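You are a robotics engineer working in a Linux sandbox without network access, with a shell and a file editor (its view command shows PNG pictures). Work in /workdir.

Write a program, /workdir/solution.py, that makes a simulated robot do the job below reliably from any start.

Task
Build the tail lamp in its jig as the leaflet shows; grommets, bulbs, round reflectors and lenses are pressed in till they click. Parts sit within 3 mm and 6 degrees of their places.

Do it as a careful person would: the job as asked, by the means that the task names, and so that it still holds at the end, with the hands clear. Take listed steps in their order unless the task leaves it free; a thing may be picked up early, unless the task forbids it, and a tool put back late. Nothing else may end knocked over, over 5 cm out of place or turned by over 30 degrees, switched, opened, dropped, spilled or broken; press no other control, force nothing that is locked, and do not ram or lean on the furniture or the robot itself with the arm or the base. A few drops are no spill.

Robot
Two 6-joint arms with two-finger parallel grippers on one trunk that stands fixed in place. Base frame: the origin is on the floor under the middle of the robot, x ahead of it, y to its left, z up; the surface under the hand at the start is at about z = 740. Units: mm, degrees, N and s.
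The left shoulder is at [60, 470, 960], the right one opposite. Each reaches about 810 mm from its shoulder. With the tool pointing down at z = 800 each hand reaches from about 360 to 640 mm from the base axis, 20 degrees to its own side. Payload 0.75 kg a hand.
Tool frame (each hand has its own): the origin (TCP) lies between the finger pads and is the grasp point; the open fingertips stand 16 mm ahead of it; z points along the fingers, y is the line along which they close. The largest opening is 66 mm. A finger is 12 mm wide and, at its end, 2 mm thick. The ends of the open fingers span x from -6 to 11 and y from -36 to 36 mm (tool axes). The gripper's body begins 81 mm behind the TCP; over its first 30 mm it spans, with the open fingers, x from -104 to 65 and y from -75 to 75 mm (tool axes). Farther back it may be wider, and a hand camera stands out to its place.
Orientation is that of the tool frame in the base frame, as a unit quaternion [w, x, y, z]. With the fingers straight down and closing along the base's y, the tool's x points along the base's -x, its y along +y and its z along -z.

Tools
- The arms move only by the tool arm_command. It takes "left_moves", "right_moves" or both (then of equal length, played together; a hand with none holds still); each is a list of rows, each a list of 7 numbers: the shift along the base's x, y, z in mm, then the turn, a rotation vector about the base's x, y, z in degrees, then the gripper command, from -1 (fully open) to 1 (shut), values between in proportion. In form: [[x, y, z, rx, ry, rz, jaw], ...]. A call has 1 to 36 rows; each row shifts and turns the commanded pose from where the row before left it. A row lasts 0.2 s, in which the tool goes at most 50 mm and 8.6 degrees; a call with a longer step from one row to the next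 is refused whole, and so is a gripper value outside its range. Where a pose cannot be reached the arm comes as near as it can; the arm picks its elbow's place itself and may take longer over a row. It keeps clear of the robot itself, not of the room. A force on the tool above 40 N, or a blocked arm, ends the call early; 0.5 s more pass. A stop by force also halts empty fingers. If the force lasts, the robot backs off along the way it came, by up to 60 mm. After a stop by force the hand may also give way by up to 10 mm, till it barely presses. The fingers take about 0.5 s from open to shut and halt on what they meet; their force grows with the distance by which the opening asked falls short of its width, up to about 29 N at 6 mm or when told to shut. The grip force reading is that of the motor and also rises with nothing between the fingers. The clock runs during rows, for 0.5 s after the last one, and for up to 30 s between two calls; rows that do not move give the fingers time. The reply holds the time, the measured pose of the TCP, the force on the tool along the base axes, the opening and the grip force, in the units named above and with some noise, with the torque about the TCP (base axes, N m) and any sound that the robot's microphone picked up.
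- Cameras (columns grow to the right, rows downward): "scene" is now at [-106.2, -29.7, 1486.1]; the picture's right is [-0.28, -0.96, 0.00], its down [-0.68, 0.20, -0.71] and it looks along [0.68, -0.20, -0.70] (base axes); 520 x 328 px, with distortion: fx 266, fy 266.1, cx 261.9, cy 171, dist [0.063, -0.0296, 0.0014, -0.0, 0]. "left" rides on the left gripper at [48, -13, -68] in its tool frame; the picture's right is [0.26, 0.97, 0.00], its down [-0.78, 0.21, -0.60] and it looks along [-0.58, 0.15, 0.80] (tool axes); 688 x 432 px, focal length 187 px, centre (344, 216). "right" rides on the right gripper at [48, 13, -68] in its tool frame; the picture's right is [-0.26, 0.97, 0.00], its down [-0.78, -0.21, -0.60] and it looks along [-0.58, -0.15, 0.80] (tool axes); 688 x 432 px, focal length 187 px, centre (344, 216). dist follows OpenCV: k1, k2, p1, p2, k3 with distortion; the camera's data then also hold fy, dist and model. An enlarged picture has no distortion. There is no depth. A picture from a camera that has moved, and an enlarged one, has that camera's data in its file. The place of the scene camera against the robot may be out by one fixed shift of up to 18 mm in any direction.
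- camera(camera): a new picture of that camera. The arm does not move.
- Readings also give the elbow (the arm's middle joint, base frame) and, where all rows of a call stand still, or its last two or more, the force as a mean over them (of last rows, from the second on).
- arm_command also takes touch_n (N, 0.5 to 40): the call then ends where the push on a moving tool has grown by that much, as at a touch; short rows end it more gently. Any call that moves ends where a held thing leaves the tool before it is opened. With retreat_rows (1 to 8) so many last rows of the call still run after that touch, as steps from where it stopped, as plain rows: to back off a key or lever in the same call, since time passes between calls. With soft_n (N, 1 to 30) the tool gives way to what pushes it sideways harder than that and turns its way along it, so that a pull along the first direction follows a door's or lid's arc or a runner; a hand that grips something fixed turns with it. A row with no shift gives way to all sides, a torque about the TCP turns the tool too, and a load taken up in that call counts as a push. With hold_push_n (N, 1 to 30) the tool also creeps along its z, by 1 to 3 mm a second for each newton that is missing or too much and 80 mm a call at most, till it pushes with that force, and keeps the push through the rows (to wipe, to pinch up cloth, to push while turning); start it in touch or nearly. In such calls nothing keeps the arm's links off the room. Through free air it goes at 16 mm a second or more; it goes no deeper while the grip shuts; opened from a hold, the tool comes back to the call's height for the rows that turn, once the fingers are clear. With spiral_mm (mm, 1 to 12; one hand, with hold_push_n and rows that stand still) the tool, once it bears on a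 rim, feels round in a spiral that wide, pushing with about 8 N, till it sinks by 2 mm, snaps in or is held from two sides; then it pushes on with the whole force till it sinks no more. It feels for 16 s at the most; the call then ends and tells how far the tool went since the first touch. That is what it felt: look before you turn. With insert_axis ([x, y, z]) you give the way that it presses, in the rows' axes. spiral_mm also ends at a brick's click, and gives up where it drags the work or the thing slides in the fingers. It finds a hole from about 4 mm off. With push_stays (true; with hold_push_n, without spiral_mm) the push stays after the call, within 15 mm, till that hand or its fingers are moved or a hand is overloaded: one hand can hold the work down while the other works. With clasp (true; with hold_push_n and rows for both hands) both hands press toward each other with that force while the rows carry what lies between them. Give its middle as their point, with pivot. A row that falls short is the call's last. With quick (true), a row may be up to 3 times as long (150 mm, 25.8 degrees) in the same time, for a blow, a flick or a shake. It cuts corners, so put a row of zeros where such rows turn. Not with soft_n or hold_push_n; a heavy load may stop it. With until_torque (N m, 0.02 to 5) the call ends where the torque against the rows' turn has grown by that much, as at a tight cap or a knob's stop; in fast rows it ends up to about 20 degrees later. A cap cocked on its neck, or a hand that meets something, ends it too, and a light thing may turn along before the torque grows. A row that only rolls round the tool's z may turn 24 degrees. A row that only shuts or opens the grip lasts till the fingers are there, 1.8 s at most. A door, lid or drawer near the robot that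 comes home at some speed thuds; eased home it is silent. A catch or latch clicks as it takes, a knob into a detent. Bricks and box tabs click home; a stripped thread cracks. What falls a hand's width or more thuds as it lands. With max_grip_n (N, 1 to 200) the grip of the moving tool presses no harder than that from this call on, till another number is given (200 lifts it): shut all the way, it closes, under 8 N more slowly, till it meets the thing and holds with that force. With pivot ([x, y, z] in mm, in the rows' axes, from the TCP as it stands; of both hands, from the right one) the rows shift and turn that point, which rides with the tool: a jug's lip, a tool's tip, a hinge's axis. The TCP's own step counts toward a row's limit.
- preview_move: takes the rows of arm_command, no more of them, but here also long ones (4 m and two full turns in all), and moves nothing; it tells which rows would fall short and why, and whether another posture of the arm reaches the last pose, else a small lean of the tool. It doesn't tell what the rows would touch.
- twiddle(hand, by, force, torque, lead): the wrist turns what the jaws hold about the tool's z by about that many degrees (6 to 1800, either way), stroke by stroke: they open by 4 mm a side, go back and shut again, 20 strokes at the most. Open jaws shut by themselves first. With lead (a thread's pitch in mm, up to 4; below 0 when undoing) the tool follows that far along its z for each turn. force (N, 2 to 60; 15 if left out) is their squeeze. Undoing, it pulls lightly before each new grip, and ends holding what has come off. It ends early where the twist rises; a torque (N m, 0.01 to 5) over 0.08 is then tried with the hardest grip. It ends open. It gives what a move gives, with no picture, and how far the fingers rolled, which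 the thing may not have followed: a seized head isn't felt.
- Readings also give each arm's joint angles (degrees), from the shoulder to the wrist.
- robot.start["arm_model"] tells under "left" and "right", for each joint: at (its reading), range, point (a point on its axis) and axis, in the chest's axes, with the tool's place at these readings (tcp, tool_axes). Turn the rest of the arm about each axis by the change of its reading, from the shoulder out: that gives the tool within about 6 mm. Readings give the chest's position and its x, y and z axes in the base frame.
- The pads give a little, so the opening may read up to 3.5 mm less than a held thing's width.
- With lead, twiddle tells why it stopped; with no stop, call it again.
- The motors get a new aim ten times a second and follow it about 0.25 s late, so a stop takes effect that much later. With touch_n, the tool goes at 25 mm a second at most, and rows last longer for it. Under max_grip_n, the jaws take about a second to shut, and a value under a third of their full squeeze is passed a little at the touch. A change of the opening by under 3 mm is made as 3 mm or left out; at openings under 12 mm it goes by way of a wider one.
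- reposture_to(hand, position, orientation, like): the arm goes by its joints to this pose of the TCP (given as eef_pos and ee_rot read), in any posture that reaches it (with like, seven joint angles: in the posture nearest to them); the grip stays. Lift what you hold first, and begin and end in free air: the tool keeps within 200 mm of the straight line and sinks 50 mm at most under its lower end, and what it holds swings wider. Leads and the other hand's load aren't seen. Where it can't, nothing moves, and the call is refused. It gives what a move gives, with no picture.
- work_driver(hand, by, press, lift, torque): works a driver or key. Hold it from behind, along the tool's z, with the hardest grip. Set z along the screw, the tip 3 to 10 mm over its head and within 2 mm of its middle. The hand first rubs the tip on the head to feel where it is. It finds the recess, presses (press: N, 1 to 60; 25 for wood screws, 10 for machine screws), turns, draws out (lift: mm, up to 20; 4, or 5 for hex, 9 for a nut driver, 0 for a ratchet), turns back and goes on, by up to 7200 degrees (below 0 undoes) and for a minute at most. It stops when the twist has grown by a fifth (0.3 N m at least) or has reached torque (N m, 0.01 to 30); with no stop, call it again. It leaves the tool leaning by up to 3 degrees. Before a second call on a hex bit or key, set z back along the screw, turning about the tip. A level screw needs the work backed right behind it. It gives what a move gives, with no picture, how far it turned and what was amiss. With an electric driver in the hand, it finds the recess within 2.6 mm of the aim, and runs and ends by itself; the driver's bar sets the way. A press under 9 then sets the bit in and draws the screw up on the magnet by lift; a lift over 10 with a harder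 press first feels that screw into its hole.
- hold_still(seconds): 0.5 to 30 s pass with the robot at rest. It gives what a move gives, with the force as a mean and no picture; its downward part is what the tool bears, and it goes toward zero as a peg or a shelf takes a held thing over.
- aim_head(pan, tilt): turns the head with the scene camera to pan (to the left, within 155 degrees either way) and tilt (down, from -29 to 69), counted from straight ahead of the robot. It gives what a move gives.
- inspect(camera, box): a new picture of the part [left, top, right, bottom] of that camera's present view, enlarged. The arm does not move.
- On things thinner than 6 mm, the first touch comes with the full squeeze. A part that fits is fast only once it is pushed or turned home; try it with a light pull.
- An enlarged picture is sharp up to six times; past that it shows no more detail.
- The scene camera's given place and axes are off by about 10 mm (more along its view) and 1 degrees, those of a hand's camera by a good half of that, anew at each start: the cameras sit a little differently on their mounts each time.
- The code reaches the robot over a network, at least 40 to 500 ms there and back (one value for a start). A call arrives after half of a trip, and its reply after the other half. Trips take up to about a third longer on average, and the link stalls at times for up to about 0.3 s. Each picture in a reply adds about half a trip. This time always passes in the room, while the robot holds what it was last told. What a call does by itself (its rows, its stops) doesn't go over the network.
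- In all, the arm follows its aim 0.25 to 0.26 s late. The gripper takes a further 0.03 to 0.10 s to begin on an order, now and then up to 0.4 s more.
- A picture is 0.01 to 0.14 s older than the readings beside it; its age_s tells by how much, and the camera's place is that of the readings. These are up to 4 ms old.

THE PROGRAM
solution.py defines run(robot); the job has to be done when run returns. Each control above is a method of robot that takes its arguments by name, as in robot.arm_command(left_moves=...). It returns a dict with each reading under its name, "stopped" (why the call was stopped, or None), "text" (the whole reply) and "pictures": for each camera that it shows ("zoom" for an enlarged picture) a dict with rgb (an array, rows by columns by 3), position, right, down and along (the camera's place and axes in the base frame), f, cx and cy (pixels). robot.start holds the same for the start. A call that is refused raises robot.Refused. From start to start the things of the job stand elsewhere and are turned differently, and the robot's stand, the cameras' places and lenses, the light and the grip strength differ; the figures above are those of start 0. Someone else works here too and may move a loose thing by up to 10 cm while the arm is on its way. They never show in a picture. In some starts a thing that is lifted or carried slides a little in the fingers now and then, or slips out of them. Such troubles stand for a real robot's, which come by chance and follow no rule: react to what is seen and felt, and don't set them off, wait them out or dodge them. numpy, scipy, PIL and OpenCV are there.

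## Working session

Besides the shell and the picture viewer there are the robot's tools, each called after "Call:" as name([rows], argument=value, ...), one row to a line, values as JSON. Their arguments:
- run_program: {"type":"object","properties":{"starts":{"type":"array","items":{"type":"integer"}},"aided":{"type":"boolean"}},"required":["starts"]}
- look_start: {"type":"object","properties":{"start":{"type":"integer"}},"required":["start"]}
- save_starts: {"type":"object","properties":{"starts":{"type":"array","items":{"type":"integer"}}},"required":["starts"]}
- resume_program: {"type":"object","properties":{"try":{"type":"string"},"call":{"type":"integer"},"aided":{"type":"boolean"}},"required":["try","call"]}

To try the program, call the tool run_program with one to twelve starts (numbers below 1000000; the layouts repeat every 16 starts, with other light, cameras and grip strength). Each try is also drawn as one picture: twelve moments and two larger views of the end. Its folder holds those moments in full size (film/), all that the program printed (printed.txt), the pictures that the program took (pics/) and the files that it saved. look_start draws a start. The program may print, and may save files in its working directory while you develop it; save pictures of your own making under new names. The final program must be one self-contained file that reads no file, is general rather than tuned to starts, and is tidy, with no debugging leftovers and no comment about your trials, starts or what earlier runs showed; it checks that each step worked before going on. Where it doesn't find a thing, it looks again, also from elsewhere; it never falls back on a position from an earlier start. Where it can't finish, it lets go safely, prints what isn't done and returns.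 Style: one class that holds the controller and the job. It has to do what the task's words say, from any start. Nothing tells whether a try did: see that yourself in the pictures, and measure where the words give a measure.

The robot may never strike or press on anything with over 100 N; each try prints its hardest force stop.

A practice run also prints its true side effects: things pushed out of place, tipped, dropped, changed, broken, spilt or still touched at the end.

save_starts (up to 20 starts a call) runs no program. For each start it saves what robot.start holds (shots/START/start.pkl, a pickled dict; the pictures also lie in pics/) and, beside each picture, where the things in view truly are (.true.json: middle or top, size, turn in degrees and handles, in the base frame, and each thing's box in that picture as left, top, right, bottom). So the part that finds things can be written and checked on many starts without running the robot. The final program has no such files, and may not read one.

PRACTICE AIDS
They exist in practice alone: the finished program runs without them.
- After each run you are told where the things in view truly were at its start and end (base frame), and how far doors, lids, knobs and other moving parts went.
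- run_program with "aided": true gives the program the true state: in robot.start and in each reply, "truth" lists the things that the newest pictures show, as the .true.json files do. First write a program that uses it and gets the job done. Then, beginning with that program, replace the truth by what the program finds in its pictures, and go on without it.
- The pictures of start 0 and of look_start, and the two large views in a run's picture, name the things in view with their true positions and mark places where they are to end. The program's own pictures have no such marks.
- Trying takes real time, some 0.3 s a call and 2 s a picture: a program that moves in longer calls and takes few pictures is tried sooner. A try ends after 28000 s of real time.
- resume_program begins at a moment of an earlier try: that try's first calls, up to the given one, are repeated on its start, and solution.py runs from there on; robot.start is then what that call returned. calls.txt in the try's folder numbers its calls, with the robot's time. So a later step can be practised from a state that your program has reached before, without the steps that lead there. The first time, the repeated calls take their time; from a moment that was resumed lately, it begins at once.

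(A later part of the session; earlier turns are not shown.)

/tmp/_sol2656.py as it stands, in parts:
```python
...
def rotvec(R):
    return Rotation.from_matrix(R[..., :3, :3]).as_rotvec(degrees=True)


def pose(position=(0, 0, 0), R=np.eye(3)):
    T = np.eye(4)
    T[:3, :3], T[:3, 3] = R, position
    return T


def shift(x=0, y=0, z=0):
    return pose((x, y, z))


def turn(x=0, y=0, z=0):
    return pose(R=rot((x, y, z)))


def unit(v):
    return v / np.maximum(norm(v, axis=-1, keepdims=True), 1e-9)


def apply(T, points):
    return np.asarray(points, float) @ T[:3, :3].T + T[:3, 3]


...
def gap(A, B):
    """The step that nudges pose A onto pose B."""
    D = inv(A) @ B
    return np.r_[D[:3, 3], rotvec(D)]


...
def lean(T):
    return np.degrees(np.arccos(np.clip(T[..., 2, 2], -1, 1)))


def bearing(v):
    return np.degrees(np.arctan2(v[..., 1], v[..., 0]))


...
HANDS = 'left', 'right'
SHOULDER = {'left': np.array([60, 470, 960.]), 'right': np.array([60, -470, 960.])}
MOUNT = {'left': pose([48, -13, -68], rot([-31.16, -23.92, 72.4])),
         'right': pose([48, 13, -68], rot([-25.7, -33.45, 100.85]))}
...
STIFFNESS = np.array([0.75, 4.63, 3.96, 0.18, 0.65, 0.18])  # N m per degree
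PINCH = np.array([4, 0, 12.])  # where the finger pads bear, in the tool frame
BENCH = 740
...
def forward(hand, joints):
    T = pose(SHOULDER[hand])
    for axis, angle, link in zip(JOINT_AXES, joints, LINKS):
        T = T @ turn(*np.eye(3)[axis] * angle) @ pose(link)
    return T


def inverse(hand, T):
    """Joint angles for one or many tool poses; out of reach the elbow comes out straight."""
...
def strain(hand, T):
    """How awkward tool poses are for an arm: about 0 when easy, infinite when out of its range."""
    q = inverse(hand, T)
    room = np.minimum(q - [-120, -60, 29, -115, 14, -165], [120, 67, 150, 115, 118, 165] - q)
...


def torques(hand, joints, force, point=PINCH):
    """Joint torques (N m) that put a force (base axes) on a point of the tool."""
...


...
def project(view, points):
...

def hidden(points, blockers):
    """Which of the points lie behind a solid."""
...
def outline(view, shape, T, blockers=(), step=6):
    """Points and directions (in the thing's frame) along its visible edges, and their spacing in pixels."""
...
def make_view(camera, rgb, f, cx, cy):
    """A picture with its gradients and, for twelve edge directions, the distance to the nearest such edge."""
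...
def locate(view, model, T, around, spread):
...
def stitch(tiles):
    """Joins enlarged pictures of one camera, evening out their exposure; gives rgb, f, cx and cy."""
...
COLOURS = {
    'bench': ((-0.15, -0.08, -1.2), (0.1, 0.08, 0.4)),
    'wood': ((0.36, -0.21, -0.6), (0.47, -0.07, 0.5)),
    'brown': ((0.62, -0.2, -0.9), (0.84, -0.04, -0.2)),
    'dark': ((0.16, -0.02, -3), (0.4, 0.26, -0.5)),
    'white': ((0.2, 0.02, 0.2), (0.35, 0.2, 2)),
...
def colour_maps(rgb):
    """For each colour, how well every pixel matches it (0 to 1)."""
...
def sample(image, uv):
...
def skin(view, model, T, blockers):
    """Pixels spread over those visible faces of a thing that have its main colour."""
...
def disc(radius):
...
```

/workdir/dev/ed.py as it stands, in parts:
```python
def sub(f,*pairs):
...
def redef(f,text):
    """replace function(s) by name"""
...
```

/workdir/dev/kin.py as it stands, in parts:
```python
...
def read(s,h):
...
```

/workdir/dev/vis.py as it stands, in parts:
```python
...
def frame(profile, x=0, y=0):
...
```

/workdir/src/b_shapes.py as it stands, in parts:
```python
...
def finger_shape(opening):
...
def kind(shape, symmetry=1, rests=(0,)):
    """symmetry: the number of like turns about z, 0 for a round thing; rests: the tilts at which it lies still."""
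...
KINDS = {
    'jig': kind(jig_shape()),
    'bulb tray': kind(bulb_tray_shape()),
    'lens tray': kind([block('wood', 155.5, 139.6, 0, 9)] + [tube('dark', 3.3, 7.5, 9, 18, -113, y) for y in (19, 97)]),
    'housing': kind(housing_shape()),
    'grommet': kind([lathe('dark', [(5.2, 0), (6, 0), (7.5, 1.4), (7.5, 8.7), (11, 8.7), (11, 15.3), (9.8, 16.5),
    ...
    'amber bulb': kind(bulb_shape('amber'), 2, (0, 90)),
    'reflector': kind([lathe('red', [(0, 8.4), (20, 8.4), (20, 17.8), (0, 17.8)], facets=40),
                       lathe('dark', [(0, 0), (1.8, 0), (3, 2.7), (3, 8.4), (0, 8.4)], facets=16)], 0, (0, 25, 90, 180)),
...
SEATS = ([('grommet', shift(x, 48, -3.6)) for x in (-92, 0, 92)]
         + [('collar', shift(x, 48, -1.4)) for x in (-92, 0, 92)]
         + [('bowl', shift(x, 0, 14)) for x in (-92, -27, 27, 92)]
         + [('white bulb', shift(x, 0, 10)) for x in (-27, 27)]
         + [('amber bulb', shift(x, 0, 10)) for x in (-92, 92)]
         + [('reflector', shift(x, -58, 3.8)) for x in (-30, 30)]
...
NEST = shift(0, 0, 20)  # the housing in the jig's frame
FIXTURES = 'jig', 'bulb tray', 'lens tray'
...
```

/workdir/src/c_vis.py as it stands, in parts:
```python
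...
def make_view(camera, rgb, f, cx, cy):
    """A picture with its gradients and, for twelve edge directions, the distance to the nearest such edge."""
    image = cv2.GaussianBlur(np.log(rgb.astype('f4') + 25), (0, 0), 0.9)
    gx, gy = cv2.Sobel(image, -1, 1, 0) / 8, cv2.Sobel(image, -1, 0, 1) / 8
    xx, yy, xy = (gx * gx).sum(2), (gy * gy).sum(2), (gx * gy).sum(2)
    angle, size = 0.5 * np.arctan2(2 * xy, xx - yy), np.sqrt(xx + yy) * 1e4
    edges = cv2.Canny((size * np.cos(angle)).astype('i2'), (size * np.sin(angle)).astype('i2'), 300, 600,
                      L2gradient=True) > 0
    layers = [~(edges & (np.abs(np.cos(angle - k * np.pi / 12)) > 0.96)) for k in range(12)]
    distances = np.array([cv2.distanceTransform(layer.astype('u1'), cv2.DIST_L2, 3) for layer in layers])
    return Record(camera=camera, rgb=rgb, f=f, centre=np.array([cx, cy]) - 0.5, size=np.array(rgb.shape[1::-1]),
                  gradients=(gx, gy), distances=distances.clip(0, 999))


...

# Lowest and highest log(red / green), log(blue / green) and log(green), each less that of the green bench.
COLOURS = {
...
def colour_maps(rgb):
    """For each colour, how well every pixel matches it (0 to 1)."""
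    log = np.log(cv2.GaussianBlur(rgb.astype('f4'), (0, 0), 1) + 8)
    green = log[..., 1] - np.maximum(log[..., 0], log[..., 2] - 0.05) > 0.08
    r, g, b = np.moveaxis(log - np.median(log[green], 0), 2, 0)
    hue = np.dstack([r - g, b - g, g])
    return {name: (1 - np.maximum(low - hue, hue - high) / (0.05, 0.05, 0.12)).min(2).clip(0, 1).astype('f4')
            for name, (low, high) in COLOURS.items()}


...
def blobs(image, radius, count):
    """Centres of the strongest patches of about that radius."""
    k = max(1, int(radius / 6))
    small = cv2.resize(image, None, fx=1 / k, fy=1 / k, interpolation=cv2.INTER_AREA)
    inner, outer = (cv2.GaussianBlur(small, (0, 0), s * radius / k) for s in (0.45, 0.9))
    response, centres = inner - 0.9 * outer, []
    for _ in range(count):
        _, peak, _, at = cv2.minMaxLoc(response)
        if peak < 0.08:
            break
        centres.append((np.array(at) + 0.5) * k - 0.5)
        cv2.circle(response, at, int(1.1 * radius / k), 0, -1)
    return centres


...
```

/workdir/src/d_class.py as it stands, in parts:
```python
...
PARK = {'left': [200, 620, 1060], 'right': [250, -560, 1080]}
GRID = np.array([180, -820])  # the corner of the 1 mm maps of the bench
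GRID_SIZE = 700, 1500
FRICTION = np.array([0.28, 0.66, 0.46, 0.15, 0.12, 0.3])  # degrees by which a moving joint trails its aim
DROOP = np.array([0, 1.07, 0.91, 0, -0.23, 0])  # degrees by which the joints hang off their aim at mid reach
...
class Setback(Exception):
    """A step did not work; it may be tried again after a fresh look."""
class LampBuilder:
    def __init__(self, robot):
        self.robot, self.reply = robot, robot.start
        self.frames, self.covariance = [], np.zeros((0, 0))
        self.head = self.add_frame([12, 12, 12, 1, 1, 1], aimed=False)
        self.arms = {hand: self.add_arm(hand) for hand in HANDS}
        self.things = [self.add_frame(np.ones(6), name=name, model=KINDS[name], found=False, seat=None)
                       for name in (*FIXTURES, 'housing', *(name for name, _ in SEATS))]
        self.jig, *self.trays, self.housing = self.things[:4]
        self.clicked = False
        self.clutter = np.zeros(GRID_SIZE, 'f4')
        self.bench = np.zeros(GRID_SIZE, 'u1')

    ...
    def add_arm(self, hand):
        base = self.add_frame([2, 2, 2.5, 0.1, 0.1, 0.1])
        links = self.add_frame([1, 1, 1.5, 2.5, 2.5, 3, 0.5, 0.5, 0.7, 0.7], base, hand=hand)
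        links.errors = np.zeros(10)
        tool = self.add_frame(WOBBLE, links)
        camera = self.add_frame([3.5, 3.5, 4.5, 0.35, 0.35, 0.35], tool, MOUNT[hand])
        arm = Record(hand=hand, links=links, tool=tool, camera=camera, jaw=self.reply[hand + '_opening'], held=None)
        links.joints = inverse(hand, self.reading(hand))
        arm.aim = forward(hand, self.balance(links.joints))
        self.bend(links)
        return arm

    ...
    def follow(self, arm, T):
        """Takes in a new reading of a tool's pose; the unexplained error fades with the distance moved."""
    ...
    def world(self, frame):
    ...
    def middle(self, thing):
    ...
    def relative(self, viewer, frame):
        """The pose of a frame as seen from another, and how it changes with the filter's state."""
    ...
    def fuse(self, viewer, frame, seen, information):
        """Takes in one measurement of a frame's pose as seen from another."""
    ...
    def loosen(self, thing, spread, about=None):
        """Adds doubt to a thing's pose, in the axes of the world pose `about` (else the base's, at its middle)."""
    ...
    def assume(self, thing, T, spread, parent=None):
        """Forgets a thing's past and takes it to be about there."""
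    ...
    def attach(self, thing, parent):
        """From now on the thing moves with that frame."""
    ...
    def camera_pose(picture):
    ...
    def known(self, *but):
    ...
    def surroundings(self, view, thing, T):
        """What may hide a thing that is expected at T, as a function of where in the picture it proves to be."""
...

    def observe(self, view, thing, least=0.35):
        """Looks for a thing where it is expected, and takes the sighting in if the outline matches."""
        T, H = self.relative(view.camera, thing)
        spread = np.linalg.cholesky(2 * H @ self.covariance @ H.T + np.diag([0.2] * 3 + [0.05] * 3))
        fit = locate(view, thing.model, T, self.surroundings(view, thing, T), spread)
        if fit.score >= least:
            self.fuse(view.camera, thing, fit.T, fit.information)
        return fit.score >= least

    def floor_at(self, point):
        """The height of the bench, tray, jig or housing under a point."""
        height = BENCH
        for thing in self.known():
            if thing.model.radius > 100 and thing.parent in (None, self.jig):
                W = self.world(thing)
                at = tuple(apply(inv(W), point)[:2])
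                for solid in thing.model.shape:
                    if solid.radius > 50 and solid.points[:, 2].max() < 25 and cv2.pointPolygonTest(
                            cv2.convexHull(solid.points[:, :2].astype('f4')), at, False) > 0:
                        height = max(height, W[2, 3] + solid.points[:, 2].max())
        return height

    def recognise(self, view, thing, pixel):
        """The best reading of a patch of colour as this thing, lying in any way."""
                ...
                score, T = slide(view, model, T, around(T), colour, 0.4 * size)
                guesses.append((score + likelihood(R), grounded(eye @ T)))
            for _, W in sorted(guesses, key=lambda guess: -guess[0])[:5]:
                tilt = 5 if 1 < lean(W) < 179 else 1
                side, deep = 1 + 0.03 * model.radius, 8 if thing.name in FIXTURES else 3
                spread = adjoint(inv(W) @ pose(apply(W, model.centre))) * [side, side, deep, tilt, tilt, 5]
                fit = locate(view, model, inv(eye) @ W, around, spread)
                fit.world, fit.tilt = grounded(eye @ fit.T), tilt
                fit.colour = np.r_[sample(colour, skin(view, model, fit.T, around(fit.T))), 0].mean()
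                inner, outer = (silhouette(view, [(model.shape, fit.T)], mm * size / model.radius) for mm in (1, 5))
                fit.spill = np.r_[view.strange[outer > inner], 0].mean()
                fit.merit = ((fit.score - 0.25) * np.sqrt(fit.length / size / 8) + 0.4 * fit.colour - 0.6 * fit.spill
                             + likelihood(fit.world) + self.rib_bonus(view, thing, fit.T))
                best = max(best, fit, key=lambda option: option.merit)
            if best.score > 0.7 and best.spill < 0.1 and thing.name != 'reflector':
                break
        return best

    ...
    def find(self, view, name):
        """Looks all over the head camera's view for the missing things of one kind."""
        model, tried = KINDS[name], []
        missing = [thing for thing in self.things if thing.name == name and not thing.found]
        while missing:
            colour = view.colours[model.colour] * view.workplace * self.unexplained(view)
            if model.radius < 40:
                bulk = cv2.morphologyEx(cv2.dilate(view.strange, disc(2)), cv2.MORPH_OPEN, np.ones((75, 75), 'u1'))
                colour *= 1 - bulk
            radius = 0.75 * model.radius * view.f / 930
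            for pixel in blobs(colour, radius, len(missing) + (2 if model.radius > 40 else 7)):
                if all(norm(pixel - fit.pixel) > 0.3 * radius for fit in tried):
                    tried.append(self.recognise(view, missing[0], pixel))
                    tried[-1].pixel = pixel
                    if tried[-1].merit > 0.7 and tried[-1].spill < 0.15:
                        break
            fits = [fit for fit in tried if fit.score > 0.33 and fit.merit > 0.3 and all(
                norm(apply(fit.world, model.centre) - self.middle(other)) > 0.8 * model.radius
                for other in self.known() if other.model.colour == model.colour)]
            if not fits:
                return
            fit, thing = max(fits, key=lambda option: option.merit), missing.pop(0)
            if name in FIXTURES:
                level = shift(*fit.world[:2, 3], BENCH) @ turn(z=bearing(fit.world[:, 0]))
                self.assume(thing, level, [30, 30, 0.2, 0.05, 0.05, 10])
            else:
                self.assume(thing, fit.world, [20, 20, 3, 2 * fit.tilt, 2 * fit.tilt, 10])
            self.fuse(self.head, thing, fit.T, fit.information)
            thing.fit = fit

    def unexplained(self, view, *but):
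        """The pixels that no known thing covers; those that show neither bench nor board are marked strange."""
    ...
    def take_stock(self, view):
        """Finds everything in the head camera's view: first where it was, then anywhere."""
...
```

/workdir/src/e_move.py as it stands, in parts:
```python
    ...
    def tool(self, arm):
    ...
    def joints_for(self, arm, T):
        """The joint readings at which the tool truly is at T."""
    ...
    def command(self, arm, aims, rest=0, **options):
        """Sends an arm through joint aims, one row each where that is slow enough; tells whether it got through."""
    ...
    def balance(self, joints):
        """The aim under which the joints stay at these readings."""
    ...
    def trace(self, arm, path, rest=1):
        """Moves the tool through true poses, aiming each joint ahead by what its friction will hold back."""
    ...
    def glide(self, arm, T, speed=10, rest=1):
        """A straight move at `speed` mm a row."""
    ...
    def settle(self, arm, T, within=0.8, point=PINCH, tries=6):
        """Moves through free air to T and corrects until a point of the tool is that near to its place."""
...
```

```bash
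cd /workdir
python3 - <<'E'
exec(open('/workdir/dev/ed.py').read())
sub('c_vis','''    distances = np.array([cv2.distanceTransform(layer.astype('u1'), cv2.DIST_L2, 3) for layer in layers])
''','''    distances = [cv2.distanceTransform(layer.astype('u1'), cv2.DIST_L2, 3).clip(0, 255).round().astype('u1')
                 for layer in layers]
''','distances=distances.clip(0, 999)','distances=np.array(distances)',
'''    return {name: (1 - np.maximum(low - hue, hue - high) / (0.05, 0.05, 0.12)).min(2).clip(0, 1).astype('f4')
            for name, (low, high) in COLOURS.items()}''','''    margin = np.float32([0.05, 0.05, 0.12])
    return {name: (1 - np.maximum(low - hue, hue - high) / margin).min(2).clip(0, 1).astype('f2')
            for name, (low, high) in zip(COLOURS, np.float32(list(COLOURS.values())))}''',
'small = cv2.resize(image,',"small = cv2.resize(image.astype('f4'),",
'''    r, g, b = np.moveaxis(log - np.median(log[green], 0), 2, 0)''','''    bench = np.median(log[green], 0) if green.mean() > 0.03 else np.log(np.float32(BENCH_GREEN))
    r, g, b = np.moveaxis(log - bench, 2, 0)''',"# Lowest and","BENCH_GREEN = 116, 149, 127\n# Lowest and")
open('/workdir/src/b_shapes.py','a').write('''# How each part is handled: its width between the fingers, the height down to which they reach, how far above
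# its place it meets the lead-in, and the push (N) that takes it home; those with `clicks` snap in.
HANDLING = {
    'jig': Record(width=52, low=10.5, entry=0, push=0, clicks=False),
    'housing': Record(width=56, low=10, entry=11.5, push=6, clicks=False),
    'grommet': Record(width=22, low=10.5, entry=8.7, push=26, clicks=True),
    'collar': Record(width=13.2, low=17.5, entry=14.3, push=10, clicks=False),
    'bowl': Record(width=42, low=18.5, entry=8, push=6, clicks=False),
    'white bulb': Record(width=20, low=26, entry=12, push=22, clicks=True),
    'amber bulb': Record(width=20, low=26, entry=12, push=22, clicks=True),
    'reflector': Record(width=40, low=10, entry=8.4, push=24, clicks=True),
    'red lens': Record(width=56, low=20, entry=7, push=26, clicks=True),
    'amber lens': Record(width=56, low=20, entry=7, push=26, clicks=True),
}


def grasps(name):
    """Tool poses in a part's frame: round its axis, and tilted about the line on which the fingers close."""
    model, low, poses = KINDS[name], HANDLING[name].low, []
    for azimuth in range(0, 360, 180 if model.radius > 40 else 10):
        for tilt in np.arange(-180, 180, 7.5):
            a = np.radians(tilt)
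            height = min(low + 4 * max(np.cos(a), 0) + 5 * abs(np.sin(a)), model.height - 1) if abs(tilt) < 70 else low + 3
            poses.append(shift(z=height) @ turn(z=azimuth) @ turn(y=180 - tilt) @ pose(-PINCH))
    return np.array(poses)


def likenesses(model):
    """The turns that leave a thing looking the same."""
    return np.array([turn(z=a) for a in range(0, 360, 360 // (model.symmetry or 36))])


def hand_points(opening):
    """Points on the fingers, and on the gripper's body and camera, in the tool frame."""
    fingers = []
    for z in (16, 13, 9, 4, -2, -10, -20, -30, -45, -62):
        left, right, inner, outer = (np.interp(z, [-62, -30, 16], edge) for edge in
                                     ((-29, -17.4, -1), (27, 18, 9), (7.7, 4.5, 0), (24, 22, 1.7)))
        fingers += [(x, side * (opening / 2 + y), z) for x in np.linspace(left, right, 3 if z > 0 else 5)
                    for y in (inner, outer) for side in (-1, 1)]
    body = [np.mgrid[-104:65:15j, -75:75:13j, -81:-80], np.mgrid[36:62:3j, -36:36:7j, -60:-59]]
    return np.array(fingers), np.hstack([part.reshape(3, -1) for part in body]).T


''')
sub('d_class',"        arm.aim = forward(hand, self.balance(links.joints))\n","        arm.aim = forward(hand, self.balance(links.joints))\n",
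"cv2.convexHull(solid.points[:, :2].astype('f4')), at, False) > 0:","cv2.convexHull(solid.points[:, :2].astype('f4')), at, True) > -5:",
"fit.spill = np.r_[view.strange[outer > inner], 0].mean()","fit.spill = np.r_[view.strange[outer > inner], 0].mean() * (thing.name not in FIXTURES)",
"sample(colour, skin(view, model, fit.T, around(fit.T))), 0].mean()","sample(colour, skin(view, model, fit.T, around(fit.T))), 0].mean(dtype=float)",
"if fit.score > 0.33 and fit.merit > 0.3 and all(","if fit.score > 0.3 and fit.merit > (0.15 if name in FIXTURES else 0.3) and all(")
redef('d_class','''
    def sighting(self, view, frame, model, around):
        T, H = self.relative(view.camera, frame)
        spread = np.linalg.cholesky(2 * H @ self.covariance @ H.T + np.diag([0.2] * 3 + [0.05] * 3))
        return locate(view, model, T, around, spread)

    def observe_(self, view, thing, least=0.35):
        """Looks for a thing where it is expected, and takes the sighting in if the outline matches."""
        around = self.surroundings(view, thing, self.relative(view.camera, thing)[0])
        fit = self.sighting(view, thing, thing.model, around)
        if fit.score >= least:
            self.fuse(view.camera, thing, fit.T, fit.information)
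        return fit.score >= least

    def look(self, arm, point=None, radius=0):
        """A picture from a hand's camera: all of its view, or enlarged round a point."""
        if point is None:
            picture = self.robot.camera(camera=arm.hand)['pictures'][arm.hand]
        else:
            whole = self.robot.start['pictures'][arm.hand]
            at, half = apply(inv(self.world(arm.camera)), point), np.array(whole['rgb'].shape[1::-1]) / 2
            reach = half * np.clip(whole['f'] * radius * norm(at) / at[2] ** 2 / half[1], 1 / 6, 1)
            centre = (half + whole['f'] * at[:2] / at[2]).clip(reach, 2 * half - reach)
            box = np.r_[centre - reach, centre + reach].round().astype(int).tolist()
            picture = self.robot.inspect(camera=arm.hand, box=box)['pictures']['zoom']
        self.follow(arm, self.camera_pose(picture) @ inv(MOUNT[arm.hand]))
        return make_view(arm.camera, *(picture[key] for key in ('rgb', 'f', 'cx', 'cy')))
'''.replace('def sighting','def observe',1))
sub('d_class','def observe(self, view, frame','def sighting(self, view, frame','def observe_','def observe')
E
cat >> src/e_move.py <<'E'
    def grip(self, arm, opening):
        arm.jaw = min(opening, 66)
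        if not self.command(arm, [], 3):
            self.command(arm, [], 3)

    def travel(self, arm, goal, opening=None):
        """Goes up, across and down to a pose, high enough for the hand and its load to clear everything."""
        for other in self.arms.values():
            if other is not arm and not other.parked:
                self.park(other)
        arm.parked = False
        self.cross(arm, goal, opening)

    def park(self, arm):
        self.cross(arm, pose(PARK[arm.hand]) @ turn(y=180))
        arm.parked = True

    def cross(self, arm, goal, opening=None):
        start, relief = self.tool(arm), self.relief(arm.held)[-1]
        first, last = inverse(arm.hand, start), inverse(arm.hand, goal)
        rows = int(max(norm(goal[:3, 3] - start[:3, 3]) / 36, norm(gap(start, goal)[3:]) / 7, abs(last - first).max() / 9)) + 1
        path = [forward(arm.hand, q) for q in np.linspace(first, last, rows + 1)]
        points = np.vstack([*hand_points(self.opening(arm)), hand_points(opening or self.opening(arm))[0]]
                           + ([apply(arm.held.T, arm.held.model.points)] if arm.held else []))
        lift = [(sample(relief.T, P[:, :2] - GRID) - P[:, 2]).max() + 10 for P in (apply(T, points) for T in path)]
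        cruise = min(max(T[2, 3] + up for T, up in zip(path, lift)), BENCH + 230)
        path = [shift(z=max(cruise - T[2, 3], 0)) @ T for T in path]
        rise, fall = path[0][2, 3] - start[2, 3], path[-1][2, 3] - goal[2, 3]
        path = path[:1] * (2 if rise > 5 else 0) + path[1:] + path[-1:] * int(fall > 15)
        if opening:
            arm.jaw = opening
        self.trace(arm, path + [shift(z=z) @ goal for z in np.linspace(fall, 0, int(np.ceil(fall / 20)) + 1)[1:]])

    def push(self, arm, T, force, rows=3):
        """Bears down with about that force while the tool, in touch, is kept over T."""
        joints = self.joints_for(arm, T)
        load = torques(arm.hand, joints, [0, 0, -force]) / STIFFNESS
        slip = (4 * (self.joints_for(arm, shift(z=-2) @ T) - arm.links.joints)).clip(-FRICTION, FRICTION)
        start, end = inverse(arm.hand, arm.aim), self.balance(joints) + load + slip
        return self.command(arm, np.linspace(start, end, rows + 1)[1:], 1)

    def ease(self, arm):
        """Takes the push off, so that nothing springs when the fingers open."""
        self.command(arm, [self.balance(arm.links.joints)], 1)

E
cat > src/f_plan.py <<'E'
    # ------------------------------------------------------------ planning

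    def relief(self, *but):
        """Height maps of all that stands on the bench, each grown by one of the margins."""
        height = np.full(GRID_SIZE, BENCH, 'f4')
        quads = np.concatenate([np.zeros((0, 4, 3))] + [
            apply(W, solid.quads[solid.normals @ W[2, :3] > 0.15])
            for thing in self.known(*but) for W in [self.world(thing)] for solid in thing.model.shape])
        corners, tops = ((quads[..., 1::-1] - GRID[::-1]) * 8).round().astype('i4'), quads[..., 2].max(1)
        for k in np.argsort(tops):
            cv2.fillConvexPoly(height, corners[k], tops[k], shift=3)
        height = np.maximum(height, BENCH + self.clutter)
        return [cv2.dilate(height, disc(margin)) + margin for margin in MARGINS]

    @staticmethod
    def crowding(relief, tools, opening):
        """How near to things the hand comes at each of these poses: 0 when clear, infinite when it touches."""
        cost = np.zeros(len(tools))
        fingers, body = hand_points(opening)
        for points, levels in ((fingers, zip(relief, (0, 0, 0, 0), (np.inf, 2, 0.7, 0.2))),
                               (body, zip(relief[-1:] * 3, (0, 6, 15), (np.inf, 1, 0.3)))):
            P = points @ tools[:, :3, :3].transpose(0, 2, 1) + tools[:, None, :3, 3]
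            for height, room, price in levels:
                cost[(P[..., 2] - sample(height.T, P[..., :2] - GRID) < room).any(1)] += price
        return cost

    def pose_costs(self, relief, tools, opening):
        """For each hand, what it costs to come down on each of these tool poses; without a relief, reach alone."""
        slant, roll = 180 - lean(tools), np.degrees(np.arcsin(abs(tools[:, 2, 1]).clip(0, 1)))
        costs, fair = np.full((2, len(tools)), np.inf), np.flatnonzero((slant < 54) & (roll < 27))
        if len(fair):
            costs[:, fair] = ([np.maximum(strain(hand, tools[fair]), strain(hand, shift(z=30) @ tools[fair])) for hand in HANDS]
                              + (slant[fair] / 45) ** 4 + (roll[fair] / 20) ** 2)
        fair = np.flatnonzero(np.isfinite(costs).any(0))
        if relief:
            costs[:, fair] += self.crowding(relief, tools[fair], min(opening, 66))
        return costs

    def place_costs(self, relief, name, W, fitting=False):
        """For each hand and each grasp that differs by more than a likeness, the cost of having a part at W."""
        G = self.grasps[name]
        costs = self.pose_costs(relief, W @ G, HANDLING[name].width + (6 if fitting else 9))
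        if fitting:
            tilt = np.degrees(np.arctan2(-G[:, 2, 0], -G[:, 2, 2]))
            costs = costs + ((tilt - (15 if 'bulb' in name else 5)) / 35) ** 2
        return costs.reshape(2, KINDS[name].symmetry or 36, -1)

    def resting_places(self, relief, part):
        """Poses on free, flat spots where a part can be put down in order to take it anew."""
        model, height = part.model, relief[0]
        flat = (cv2.dilate(height, disc(1)) - cv2.erode(height, disc(1)) < 1) & (height < BENCH + 11) & (self.bench > 0)
        room = cv2.distanceTransform(flat.astype('u1'), cv2.DIST_L2, 3)[::5, ::5]
        free = room > norm(model.points[:, :2], axis=1).max() + 8
        spots, room, places = np.argwhere(free) * 5 + GRID, room[free], []
        if not len(spots):
            return places
        reach = np.array([norm(spots - SHOULDER[hand][:2], axis=1) for hand in HANDS])
        far = norm(spots - self.middle(part)[:2], axis=1)
        wishes = [reach.max(0)] + [abs(reach[k] - ideal) + 0.3 * far for k in (0, 1) for ideal in (380, 480)]
        tilts = [0] + [90] * (part.name.endswith('bulb') or part.name == 'reflector') + [66] * (part.name == 'bowl')
        for k in {np.argmin(wish - 2 * room.clip(0, 70)) for wish in wishes}:
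            for tilt in tilts:
                for yaw in range(0, 360 if tilt else 360 // (model.symmetry or 360), 30):
                    R = turn(z=yaw) @ turn(x=tilt) @ pose(-model.centre)
                    floor = height[tuple(spots[k] - GRID)]
                    places.append(shift(*spots[k], floor - apply(R, model.points)[:, 2].min()) @ R)
        return places

    def plan(self, part, seat):
        """The first leg of the cheapest way to the seat: the arm, the grasp, and where to put the part down, if at all."""
        relief, name = self.relief(part), part.name
        take = self.place_costs(relief, name, self.world(part))
        onward = [self.place_costs(relief, name, self.world(seat), True).min(1)]
        places = [None]
        if (take.min(1) + onward[0]).min() > REGRASP + 1:
            places += self.resting_places(relief, part)
        if len(places) > 1:
            stops = np.array([self.place_costs(relief, name, W).min(1) for W in places[1:]])
            rest = onward[0]
            for _ in range(3):
                through = stops + REGRASP + (stops + rest).min((1, 2), keepdims=True)
                rest = np.minimum(rest, through.min(0))
            onward += list(through)
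        total = np.array(onward) + take.min(1)
        place, hand, grasp = np.unravel_index(total.argmin(), total.shape)
        return Record(cost=total.min(), part=part, seat=seat, arm=self.arms[HANDS[hand]], stop=places[place],
                      grasp=self.grasps[name][take[hand, :, grasp].argmin() * total.shape[2] + grasp])

    def release_pose(self, arm, W):
        """The likeness of the held part with which the hand best puts it at W."""
        options = likenesses(arm.held.model)
        costs = self.pose_costs(self.relief(arm.held), shift(z=1.5) @ W @ options @ inv(arm.held.T),
                                HANDLING[arm.held.name].width + 6)[HANDS.index(arm.hand)]
        return options[costs.argmin()] if np.isfinite(costs.min()) else None

E
cat > src/g_job.py <<'E'
    # ------------------------------------------------------------ looking round

    def survey(self):
        """Takes the hands out of the way and finds everything on the bench."""
        for arm in self.arms.values():
            if not arm.parked:
                self.park(arm)
        if not self.head.aimed:
            self.reply = self.robot.aim_head(pan=0, tilt=52)
        tiles = [self.robot.inspect(camera='scene', box=[x, y, x + 104, y + 65])['pictures']['zoom']
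                 for y in (106, 167) for x in (108, 200, 292, 384)]
        if not self.head.aimed:
            self.head.T, self.head.aimed = self.camera_pose(tiles[0]), True
        self.take_stock(make_view(self.head, *stitch(tiles)))

    def viewpoint(self, arm, target, azimuth, tilt, distance, slope):
        """The tool pose that has the hand's camera that far from a point, looking down on it at that slope."""
        heading = pose(target) @ turn(z=azimuth)
        eye = apply(heading @ turn(y=slope), [-distance, 0, 0])
        return pose(eye) @ turn(z=azimuth) @ turn(y=180 - tilt) @ pose(-arm.camera.T[:3, 3])

    def orient(self, view, *but):
        """Places a hand's picture by the large things that it shows."""
        eye = inv(self.world(view.camera))
        shown = [(len(outline(view, thing.model.shape, eye @ self.world(thing))[0]), thing)
                 for thing in self.known(*but) if thing.model.radius > 100 and thing.parent is not view.camera.parent]
        return [thing for count, thing in sorted(shown, key=lambda item: -item[0])[:2]
                if count > 100 and self.observe(view, thing)]

    def calibrate(self, arm):
        """Learns where the hand's camera sits by the fingers, and the arm's errors by the things on the bench."""
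        landmark = self.housing if arm.hand == 'left' else self.trays[0]
        for thing, swing, tilt, opening in ((self.jig, 0, 15, 66), (landmark, 30, 0, 24), (self.jig, -35, 30, 66),
                                            (landmark, -30, 25, 66), (self.jig, 40, 10, 66)):
            target = self.middle(thing if thing.found else self.jig)
            azimuth = bearing(target - SHOULDER[arm.hand]) + swing
            T = self.viewpoint(arm, target, azimuth, tilt, 230, 50)
            while strain(arm.hand, T) > 1 and norm(T[:2, 3] - SHOULDER[arm.hand][:2]) > 450:
                T[:2, 3] -= 10 * unit(T[:2, 3] - SHOULDER[arm.hand][:2])
            self.travel(arm, T, opening)
            if swing in (0, 30):
                fingers = kind(finger_shape(self.opening(arm))[:2])
                view = self.look(arm, apply(self.tool(arm), [4, 0, 0]), 25 + opening / 4)
                fit = self.sighting(view, arm.tool, fingers, lambda _: [])
                if fit.score > 0.35:
                    self.fuse(arm.camera, arm.tool, fit.T, fit.information)
            self.orient(self.look(arm))

    # ------------------------------------------------------------ handling

    def examine(self, arm, part, azimuth):
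        """Looks at a loose part from the side and finds out just how it lies."""
        centre, relief, options = self.middle(part), self.relief(), []
        for swing in (0, -30, 30, -60, 60, -100, 100):
            for tilt, slope in ((20, 42), (5, 50), (5, 65)):
                T = self.viewpoint(arm, centre, azimuth + swing, tilt, 165 + part.model.radius / 2, slope)
                eye = inv(T @ arm.camera.T)
                covered = hidden(apply(eye @ self.world(part), part.model.points[::7]),
                                 [(thing.model.shape, eye @ self.world(thing)) for thing in self.known(part)]).mean()
                options.append((min(strain(arm.hand, T), 50) + self.crowding(relief, T[None], 66)[0] + 4 * covered
                                + (swing / 70) ** 2 + slope / 50, T))
        self.travel(arm, min(options, key=lambda option: option[0])[1], 66)
        view = self.look(arm, centre, part.model.radius + 25)
        self.orient(view, part)
        if part.model.radius < 40:
            view.colours = colour_maps(view.rgb)
            self.unexplained(view, part)
            heart = apply(self.relative(arm.camera, part)[0], part.model.shape[0].centre)
            fit = self.recognise(view, part, project(view, heart))
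            if fit.score < 0.35:
                raise Setback(f'the {part.name} is not where it was seen')
            self.assume(part, fit.world, [10, 10, 1.5, 2 * fit.tilt, 2 * fit.tilt, 10])
            self.fuse(arm.camera, part, fit.T, fit.information)
        elif not self.observe(view, part):
            raise Setback(f'the {part.name} is not where it was seen')

    def holds(self, arm):
        return -5 < self.opening(arm) - HANDLING[arm.held.name].width < 3

    def take(self, arm, part, grasp):
        """Comes down on a part, shuts the fingers on it and checks by their opening that they have it."""
        width = HANDLING[part.name].width

        def above(height):
            T = self.world(part) @ grasp
            return pose(height * unit(np.eye(3)[2] - T[2, 1] * T[:3, 1])) @ T

        top = apply(self.world(part), part.model.points)[:, 2].max() - apply(above(0), PINCH)[2]
        self.travel(arm, above(top + 28), 66)
        self.loosen(part, [0.5, 0.5, 0, 0, 0, 0.5])
        if not self.observe(self.look(arm, self.middle(part), part.model.radius + 8), part):
            raise Setback(f'the {part.name} is not where it was seen')
        arm.jaw = min(width + 9, 66)
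        self.settle(arm, above(top + 9), 1.5, tries=3)
        self.settle(arm, above(0), 1.2, tries=3)
        self.grip(arm, 0)
        arm.held = part
        self.attach(part, arm.tool)
        if not self.holds(arm):
            raise Setback(f'the fingers did not close on the {part.name}')
        self.loosen(part, [0.7, 1.5, 0.5, 3, 2, 3], self.tool(arm) @ pose(PINCH))

    def lift(self, arm, height=30):
        self.glide(arm, shift(z=height) @ self.tool(arm), rest=0)

    def let_go(self, arm, parent=None):
        """Opens the fingers a little and draws them up and away."""
        part, arm.held = arm.held, None
        self.ease(arm)
        self.attach(part, parent)
        self.loosen(part, [1, 1, 2, 4, 4, 3])
        self.grip(arm, HANDLING[part.name].width + 6)
        self.lift(arm, 38)

    def offset(self, part, seat):
        """The shift of a part from its place, and the least turn that would bring it there."""
        D = inv(self.world(seat)) @ self.world(part)
        angle = norm(rotvec(likenesses(part.model) @ D), axis=1).min() if part.model.symmetry else lean(D)
        return D[:3, 3], angle

    def sight(self, arm, seat):
        """Measures the held part and its place in one picture."""
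        part = arm.held
        between = (self.middle(part) + self.world(seat)[:3, 3]) / 2
        view = self.look(arm, between, part.model.radius + 22)
        self.loosen(part, [0.3, 0.1, 0.3, 0.5, 2, 0.5], self.tool(arm) @ pose(PINCH))
        return self.observe(view, part), self.observe(view, seat.parent)

E
python3 - <<'E'
exec(open('/workdir/dev/ed.py').read())
sub('d_class',"FRICTION =","MARGINS = 0, 1.5, 3, 5\nREGRASP = 4  # the cost of putting a part down and taking it anew\nFRICTION =","held=None)","held=None, parked=False)",
"        self.clicked = False\n","""        self.seats = [Record(name='housing', T=NEST, parent=self.jig, part=None)]
        self.seats += [Record(name=name, T=T, parent=self.housing, part=None) for name, T in SEATS]
        self.grasps = {name: grasps(name) for name in HANDLING}
        self.clicked = False
""")
E
cat > dev/t6.py <<'E'
exec(open('dev/base.py').read())
def state(i):
    b=LampBuilder(Record(start=pickle.load(open(f'shots/{i}/start.pkl','rb')))); g=b.grasps; b.__dict__.update(pickle.load(open(f'v/state{i}.pkl','rb'))); b.grasps=g; return b
def tiltof(G): return np.degrees(np.arctan2(-G[2,0],-G[2,2]))
if __name__=='__main__':
  for i in map(int,sys.argv[1:]):
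    b=state(i); t0=time.time(); out=[]
    if hasattr(b,'plan_slide'):
        p=b.plan_slide()
        if p: out.append('JIG %s %s->%s y%d %.0fs'%(p.arm.hand,b.middle(b.jig)[:2].round(),apply(p.goal,b.jig.model.centre)[:2].round(),gap(b.jig.T,p.goal)[5],time.time()-t0)); b.jig.T=p.goal
    for s in b.seats:
        c=[b.plan(p,s) for p in b.known() if p.name==s.name and not p.seat][:1]
        if not c: out.append(s.name+'?'); continue
        p=min(c,key=lambda p:p.cost); out.append('%s:%s%d%s/%.1f'%(s.name[:1]+s.name[-1],p.arm.hand[0].upper(),tiltof(p.grasp),'*' if p.stop is not None else '',p.cost))
        p.part.T,p.part.parent,p.part.seat=s.T,s.parent,s
    print(i,*out,'%.0fs'%(time.time()-t0),flush=True)
E
(python3 dev/t4.py 0 1 2 3 4 5 6 7 > v/o1 2>&1 & python3 dev/t4.py 8 9 10 11 12 13 14 15 > v/o2 2>&1; wait; cat v/o1 v/o2 | grep -v "bulb.*tilt [0-3]/0")
```

```text
0 54s missing ['lens tray'] low [] 
    amber lens[412.0, 87.0] d[ 4.  0. -8.] tilt 0/0 dy 0 sc 0.85 
    red lens[410.0, 217.0] d[ 6.  1. -9.] tilt 0/0 dy 0 sc 0.83 
    amber lens[327.0, 86.0] d[ 5.  1. -9.] tilt 0/0 dy 0 sc 0.86
1 63s missing ['lens tray'] low ['bowl 0.49 0.54', 'amber bulb 0.40 0.49', 'amber bulb 0.43 0.45'] 
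    housing[628.0, 277.0] d[ 7.  1. -9.] tilt 0/0 dy 0 sc 0.61 
    bowl[720.0, -263.0] d[   8. -114.    1.] tilt 65/21 dy 0 sc 0.49 
    collar[456.0, -464.0] d[  9.  -5. -10.] tilt 0/0 dy 0 sc 0.60 
    amber lens[521.0, 193.0] d[ 6.  1. -9.] tilt 1/0 dy 0 sc 0.69 
    red lens[517.0, 323.0] d[ 5.  1. -8.] tilt 1/0 dy 0 sc 0.81 
    amber lens[436.0, 190.0] d[ 6.  2. -9.] tilt 0/0 dy 0 sc 0.82
2 45s missing ['lens tray'] low ['reflector 0.63 0.49'] 
    collar[384.0, -557.0] d[ 3. -7. -9.] tilt 0/0 dy 0 sc 0.57 
    amber lens[418.0, 90.0] d[  6.   1. -10.] tilt 1/0 dy 0 sc 0.89 
    red lens[442.0, 222.0] d[  8.   3. -11.] tilt 1/0 dy -1 sc 0.78 
    amber lens[333.0, 90.0] d[  6.   1. -11.] tilt 0/0 dy 0 sc 0.83
3 47s missing ['lens tray'] low [] 
    white bulb[515.0, -392.0] d[-3.  1.  1.] tilt 81/90 dy 0 sc 0.52 
    amber lens[418.0, 190.0] d[  6.   1. -10.] tilt 0/0 dy 0 sc 0.71 
    red lens[430.0, 374.0] d[  5.   3. -10.] tilt 1/0 dy 0 sc 0.87 
    amber lens[331.0, 227.0] d[  4.   2. -10.] tilt 1/0 dy 1 sc 0.67
4 48s missing ['lens tray'] low ['collar 0.48 0.50', 'bowl 0.59 0.48', 'bowl 0.45 0.45', 'amber bulb 0.43 0.51', 'amber bulb 0.36 0.49'] 
    bowl[706.0, -182.0] d[23.  0.  1.] tilt 68/22 dy 0 sc 0.45 
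    bowl[720.0, -313.0] d[-68. -51.   5.] tilt 0/21 dy 0 sc 0.66 
    amber lens[524.0, 187.0] d[  6.   2. -10.] tilt 0/0 dy 0 sc 0.82 
    red lens[522.0, 317.0] d[ 6.  2. -9.] tilt 0/0 dy 0 sc 0.82 
    amber lens[439.0, 186.0] d[ 6.  2. -9.] tilt 0/0 dy 0 sc 0.85
5 50s missing ['lens tray', 'white bulb'] low ['grommet 0.38 0.37', 'collar 0.46 0.48', 'bowl 0.57 0.53', 'bowl 0.53 0.52', 'amber bulb 0.40 0.49'] 
    collar[302.0, -286.0] d[-0. -0. -2.] tilt 110/0 dy 0 sc 0.46 
    white bulb[632.0, -316.0] d[-173.  -61.   20.] tilt 0/90 dy 0 sc 0.59 
    amber lens[418.0, 190.0] d[ 4.  1. -7.] tilt 1/0 dy 0 sc 0.79 
    red lens[405.0, 388.0] d[  5.   4. -11.] tilt 0/0 dy 0 sc 0.89 
    amber lens[333.0, 190.0] d[ 4.  1. -9.] tilt 1/0 dy 0 sc 0.78
6 43s missing ['lens tray'] low ['amber bulb 0.42 0.48', 'reflector 0.53 0.46'] 
    collar[595.0, -464.0] d[ 5. -6. -9.] tilt 0/0 dy 0 sc 0.66 
    amber lens[418.0, 190.0] d[ 6.  1. -8.] tilt 0/0 dy 0 sc 0.82 
    red lens[418.0, 320.0] d[ 5.  1. -7.] tilt 0/0 dy 0 sc 0.86 
    amber lens[333.0, 190.0] d[  7.   2. -11.] tilt 1/0 dy 0 sc 0.78
7 26s missing ['lens tray'] low ['amber bulb 0.39 0.48'] 
    amber lens[436.0, 190.0] d[ 3.  1. -8.] tilt 0/0 dy 0 sc 0.86 
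    amber lens[351.0, 184.0] d[ 3.  0. -9.] tilt 0/0 dy 0 sc 0.85
8 62s missing ['lens tray', 'white bulb'] low [] 
    amber lens[393.0, 96.0] d[ 4.  0. -8.] tilt 0/0 dy 0 sc 0.79 
    red lens[373.0, 225.0] d[ 4.  0. -8.] tilt 1/0 dy 0 sc 0.86 
    amber lens[309.0, 83.0] d[ 4. -0. -9.] tilt 1/0 dy 0 sc 0.83
9 54s missing ['lens tray'] low ['collar 0.60 0.55'] 
    housing[574.0, 243.0] d[ 6.  1. -6.] tilt 0/0 dy 0 sc 0.63 
    bowl[604.0, -401.0] d[ 2. -5. -9.] tilt 0/0 dy 0 sc 0.62 
    amber lens[441.0, 138.0] d[  7.   2. -10.] tilt 0/0 dy 0 sc 0.85 
    red lens[439.0, 268.0] d[ 7.  3. -8.] tilt 0/0 dy -1 sc 0.85 
    amber lens[356.0, 138.0] d[ 5.  2. -9.] tilt 0/0 dy -1 sc 0.81
10 48s missing [] low ['lens tray 0.47 0.45', 'amber bulb 0.36 0.48'] 
    white bulb[612.0, -282.0] d[ 9. -2. -1.] tilt 83/0 dy -47 sc 0.64
11 42s missing ['lens tray'] low ['bowl 0.44 0.48', 'amber bulb 0.39 0.53'] 
    housing[672.0, 287.0] d[ 5.  2. -6.] tilt 0/0 dy 0 sc 0.57 
    white bulb[634.0, -283.0] d[ 17.  -7. -11.] tilt 87/0 dy 88 sc 0.63 
    red lens[510.0, 323.0] d[  9.   6. -12.] tilt 2/0 dy 0 sc 0.82 
    amber lens[430.0, 190.0] d[ 6.  3. -8.] tilt 0/0 dy 0 sc 0.85
12 36s missing ['lens tray'] low [] 
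    amber lens[418.0, 149.0] d[  6.   2. -11.] tilt 1/0 dy 0 sc 0.86 
    amber lens[334.0, 159.0] d[ 4.  2. -9.] tilt 0/0 dy 0 sc 0.77
13 44s missing ['lens tray'] low ['grommet 0.44 0.45', 'amber bulb 0.40 0.55'] 
    housing[587.0, 254.0] d[ 7.  2. -6.] tilt 0/0 dy 0 sc 0.61 
    collar[311.0, -367.0] d[  63. -105.    0.] tilt 0/0 dy 0 sc 0.56 
    amber lens[418.0, 190.0] d[  8.   4. -10.] tilt 0/0 dy 0 sc 0.78 
    red lens[418.0, 320.0] d[ 8.  4. -8.] tilt 1/0 dy 0 sc 0.90 
    amber lens[333.0, 190.0] d[  9.   5. -12.] tilt 0/0 dy 0 sc 0.75 
    reflector[332.0, 461.0] d[ 0. -3. -1.] tilt 2/180 dy 0 sc 0.55
14 40s missing ['lens tray'] low ['collar 0.55 0.40', 'amber bulb 0.42 0.48'] 
    white bulb[664.0, -434.0] d[10. -5. -2.] tilt 87/0 dy 12 sc 0.67 
    amber lens[484.0, 90.0] d[ 5.  0. -9.] tilt 0/0 dy 0 sc 0.86 
    red lens[453.0, 264.0] d[  5.   1. -11.] tilt 0/0 dy 0 sc 0.92 
    amber lens[399.0, 92.0] d[ 4. -0. -9.] tilt 0/0 dy 0 sc 0.88
15 47s missing [] low ['lens tray 0.36 0.33', 'collar 0.37 0.37', 'bowl 0.63 0.35', 'white bulb 0.50 0.49'] 
    bowl[319.0, -443.0] d[ 134. -112.   -9.] tilt 0/0 dy 0 sc 0.64 
    white bulb[547.0, -450.0] d[-6.  3.  2.] tilt 78/90 dy 0 sc 0.50
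```

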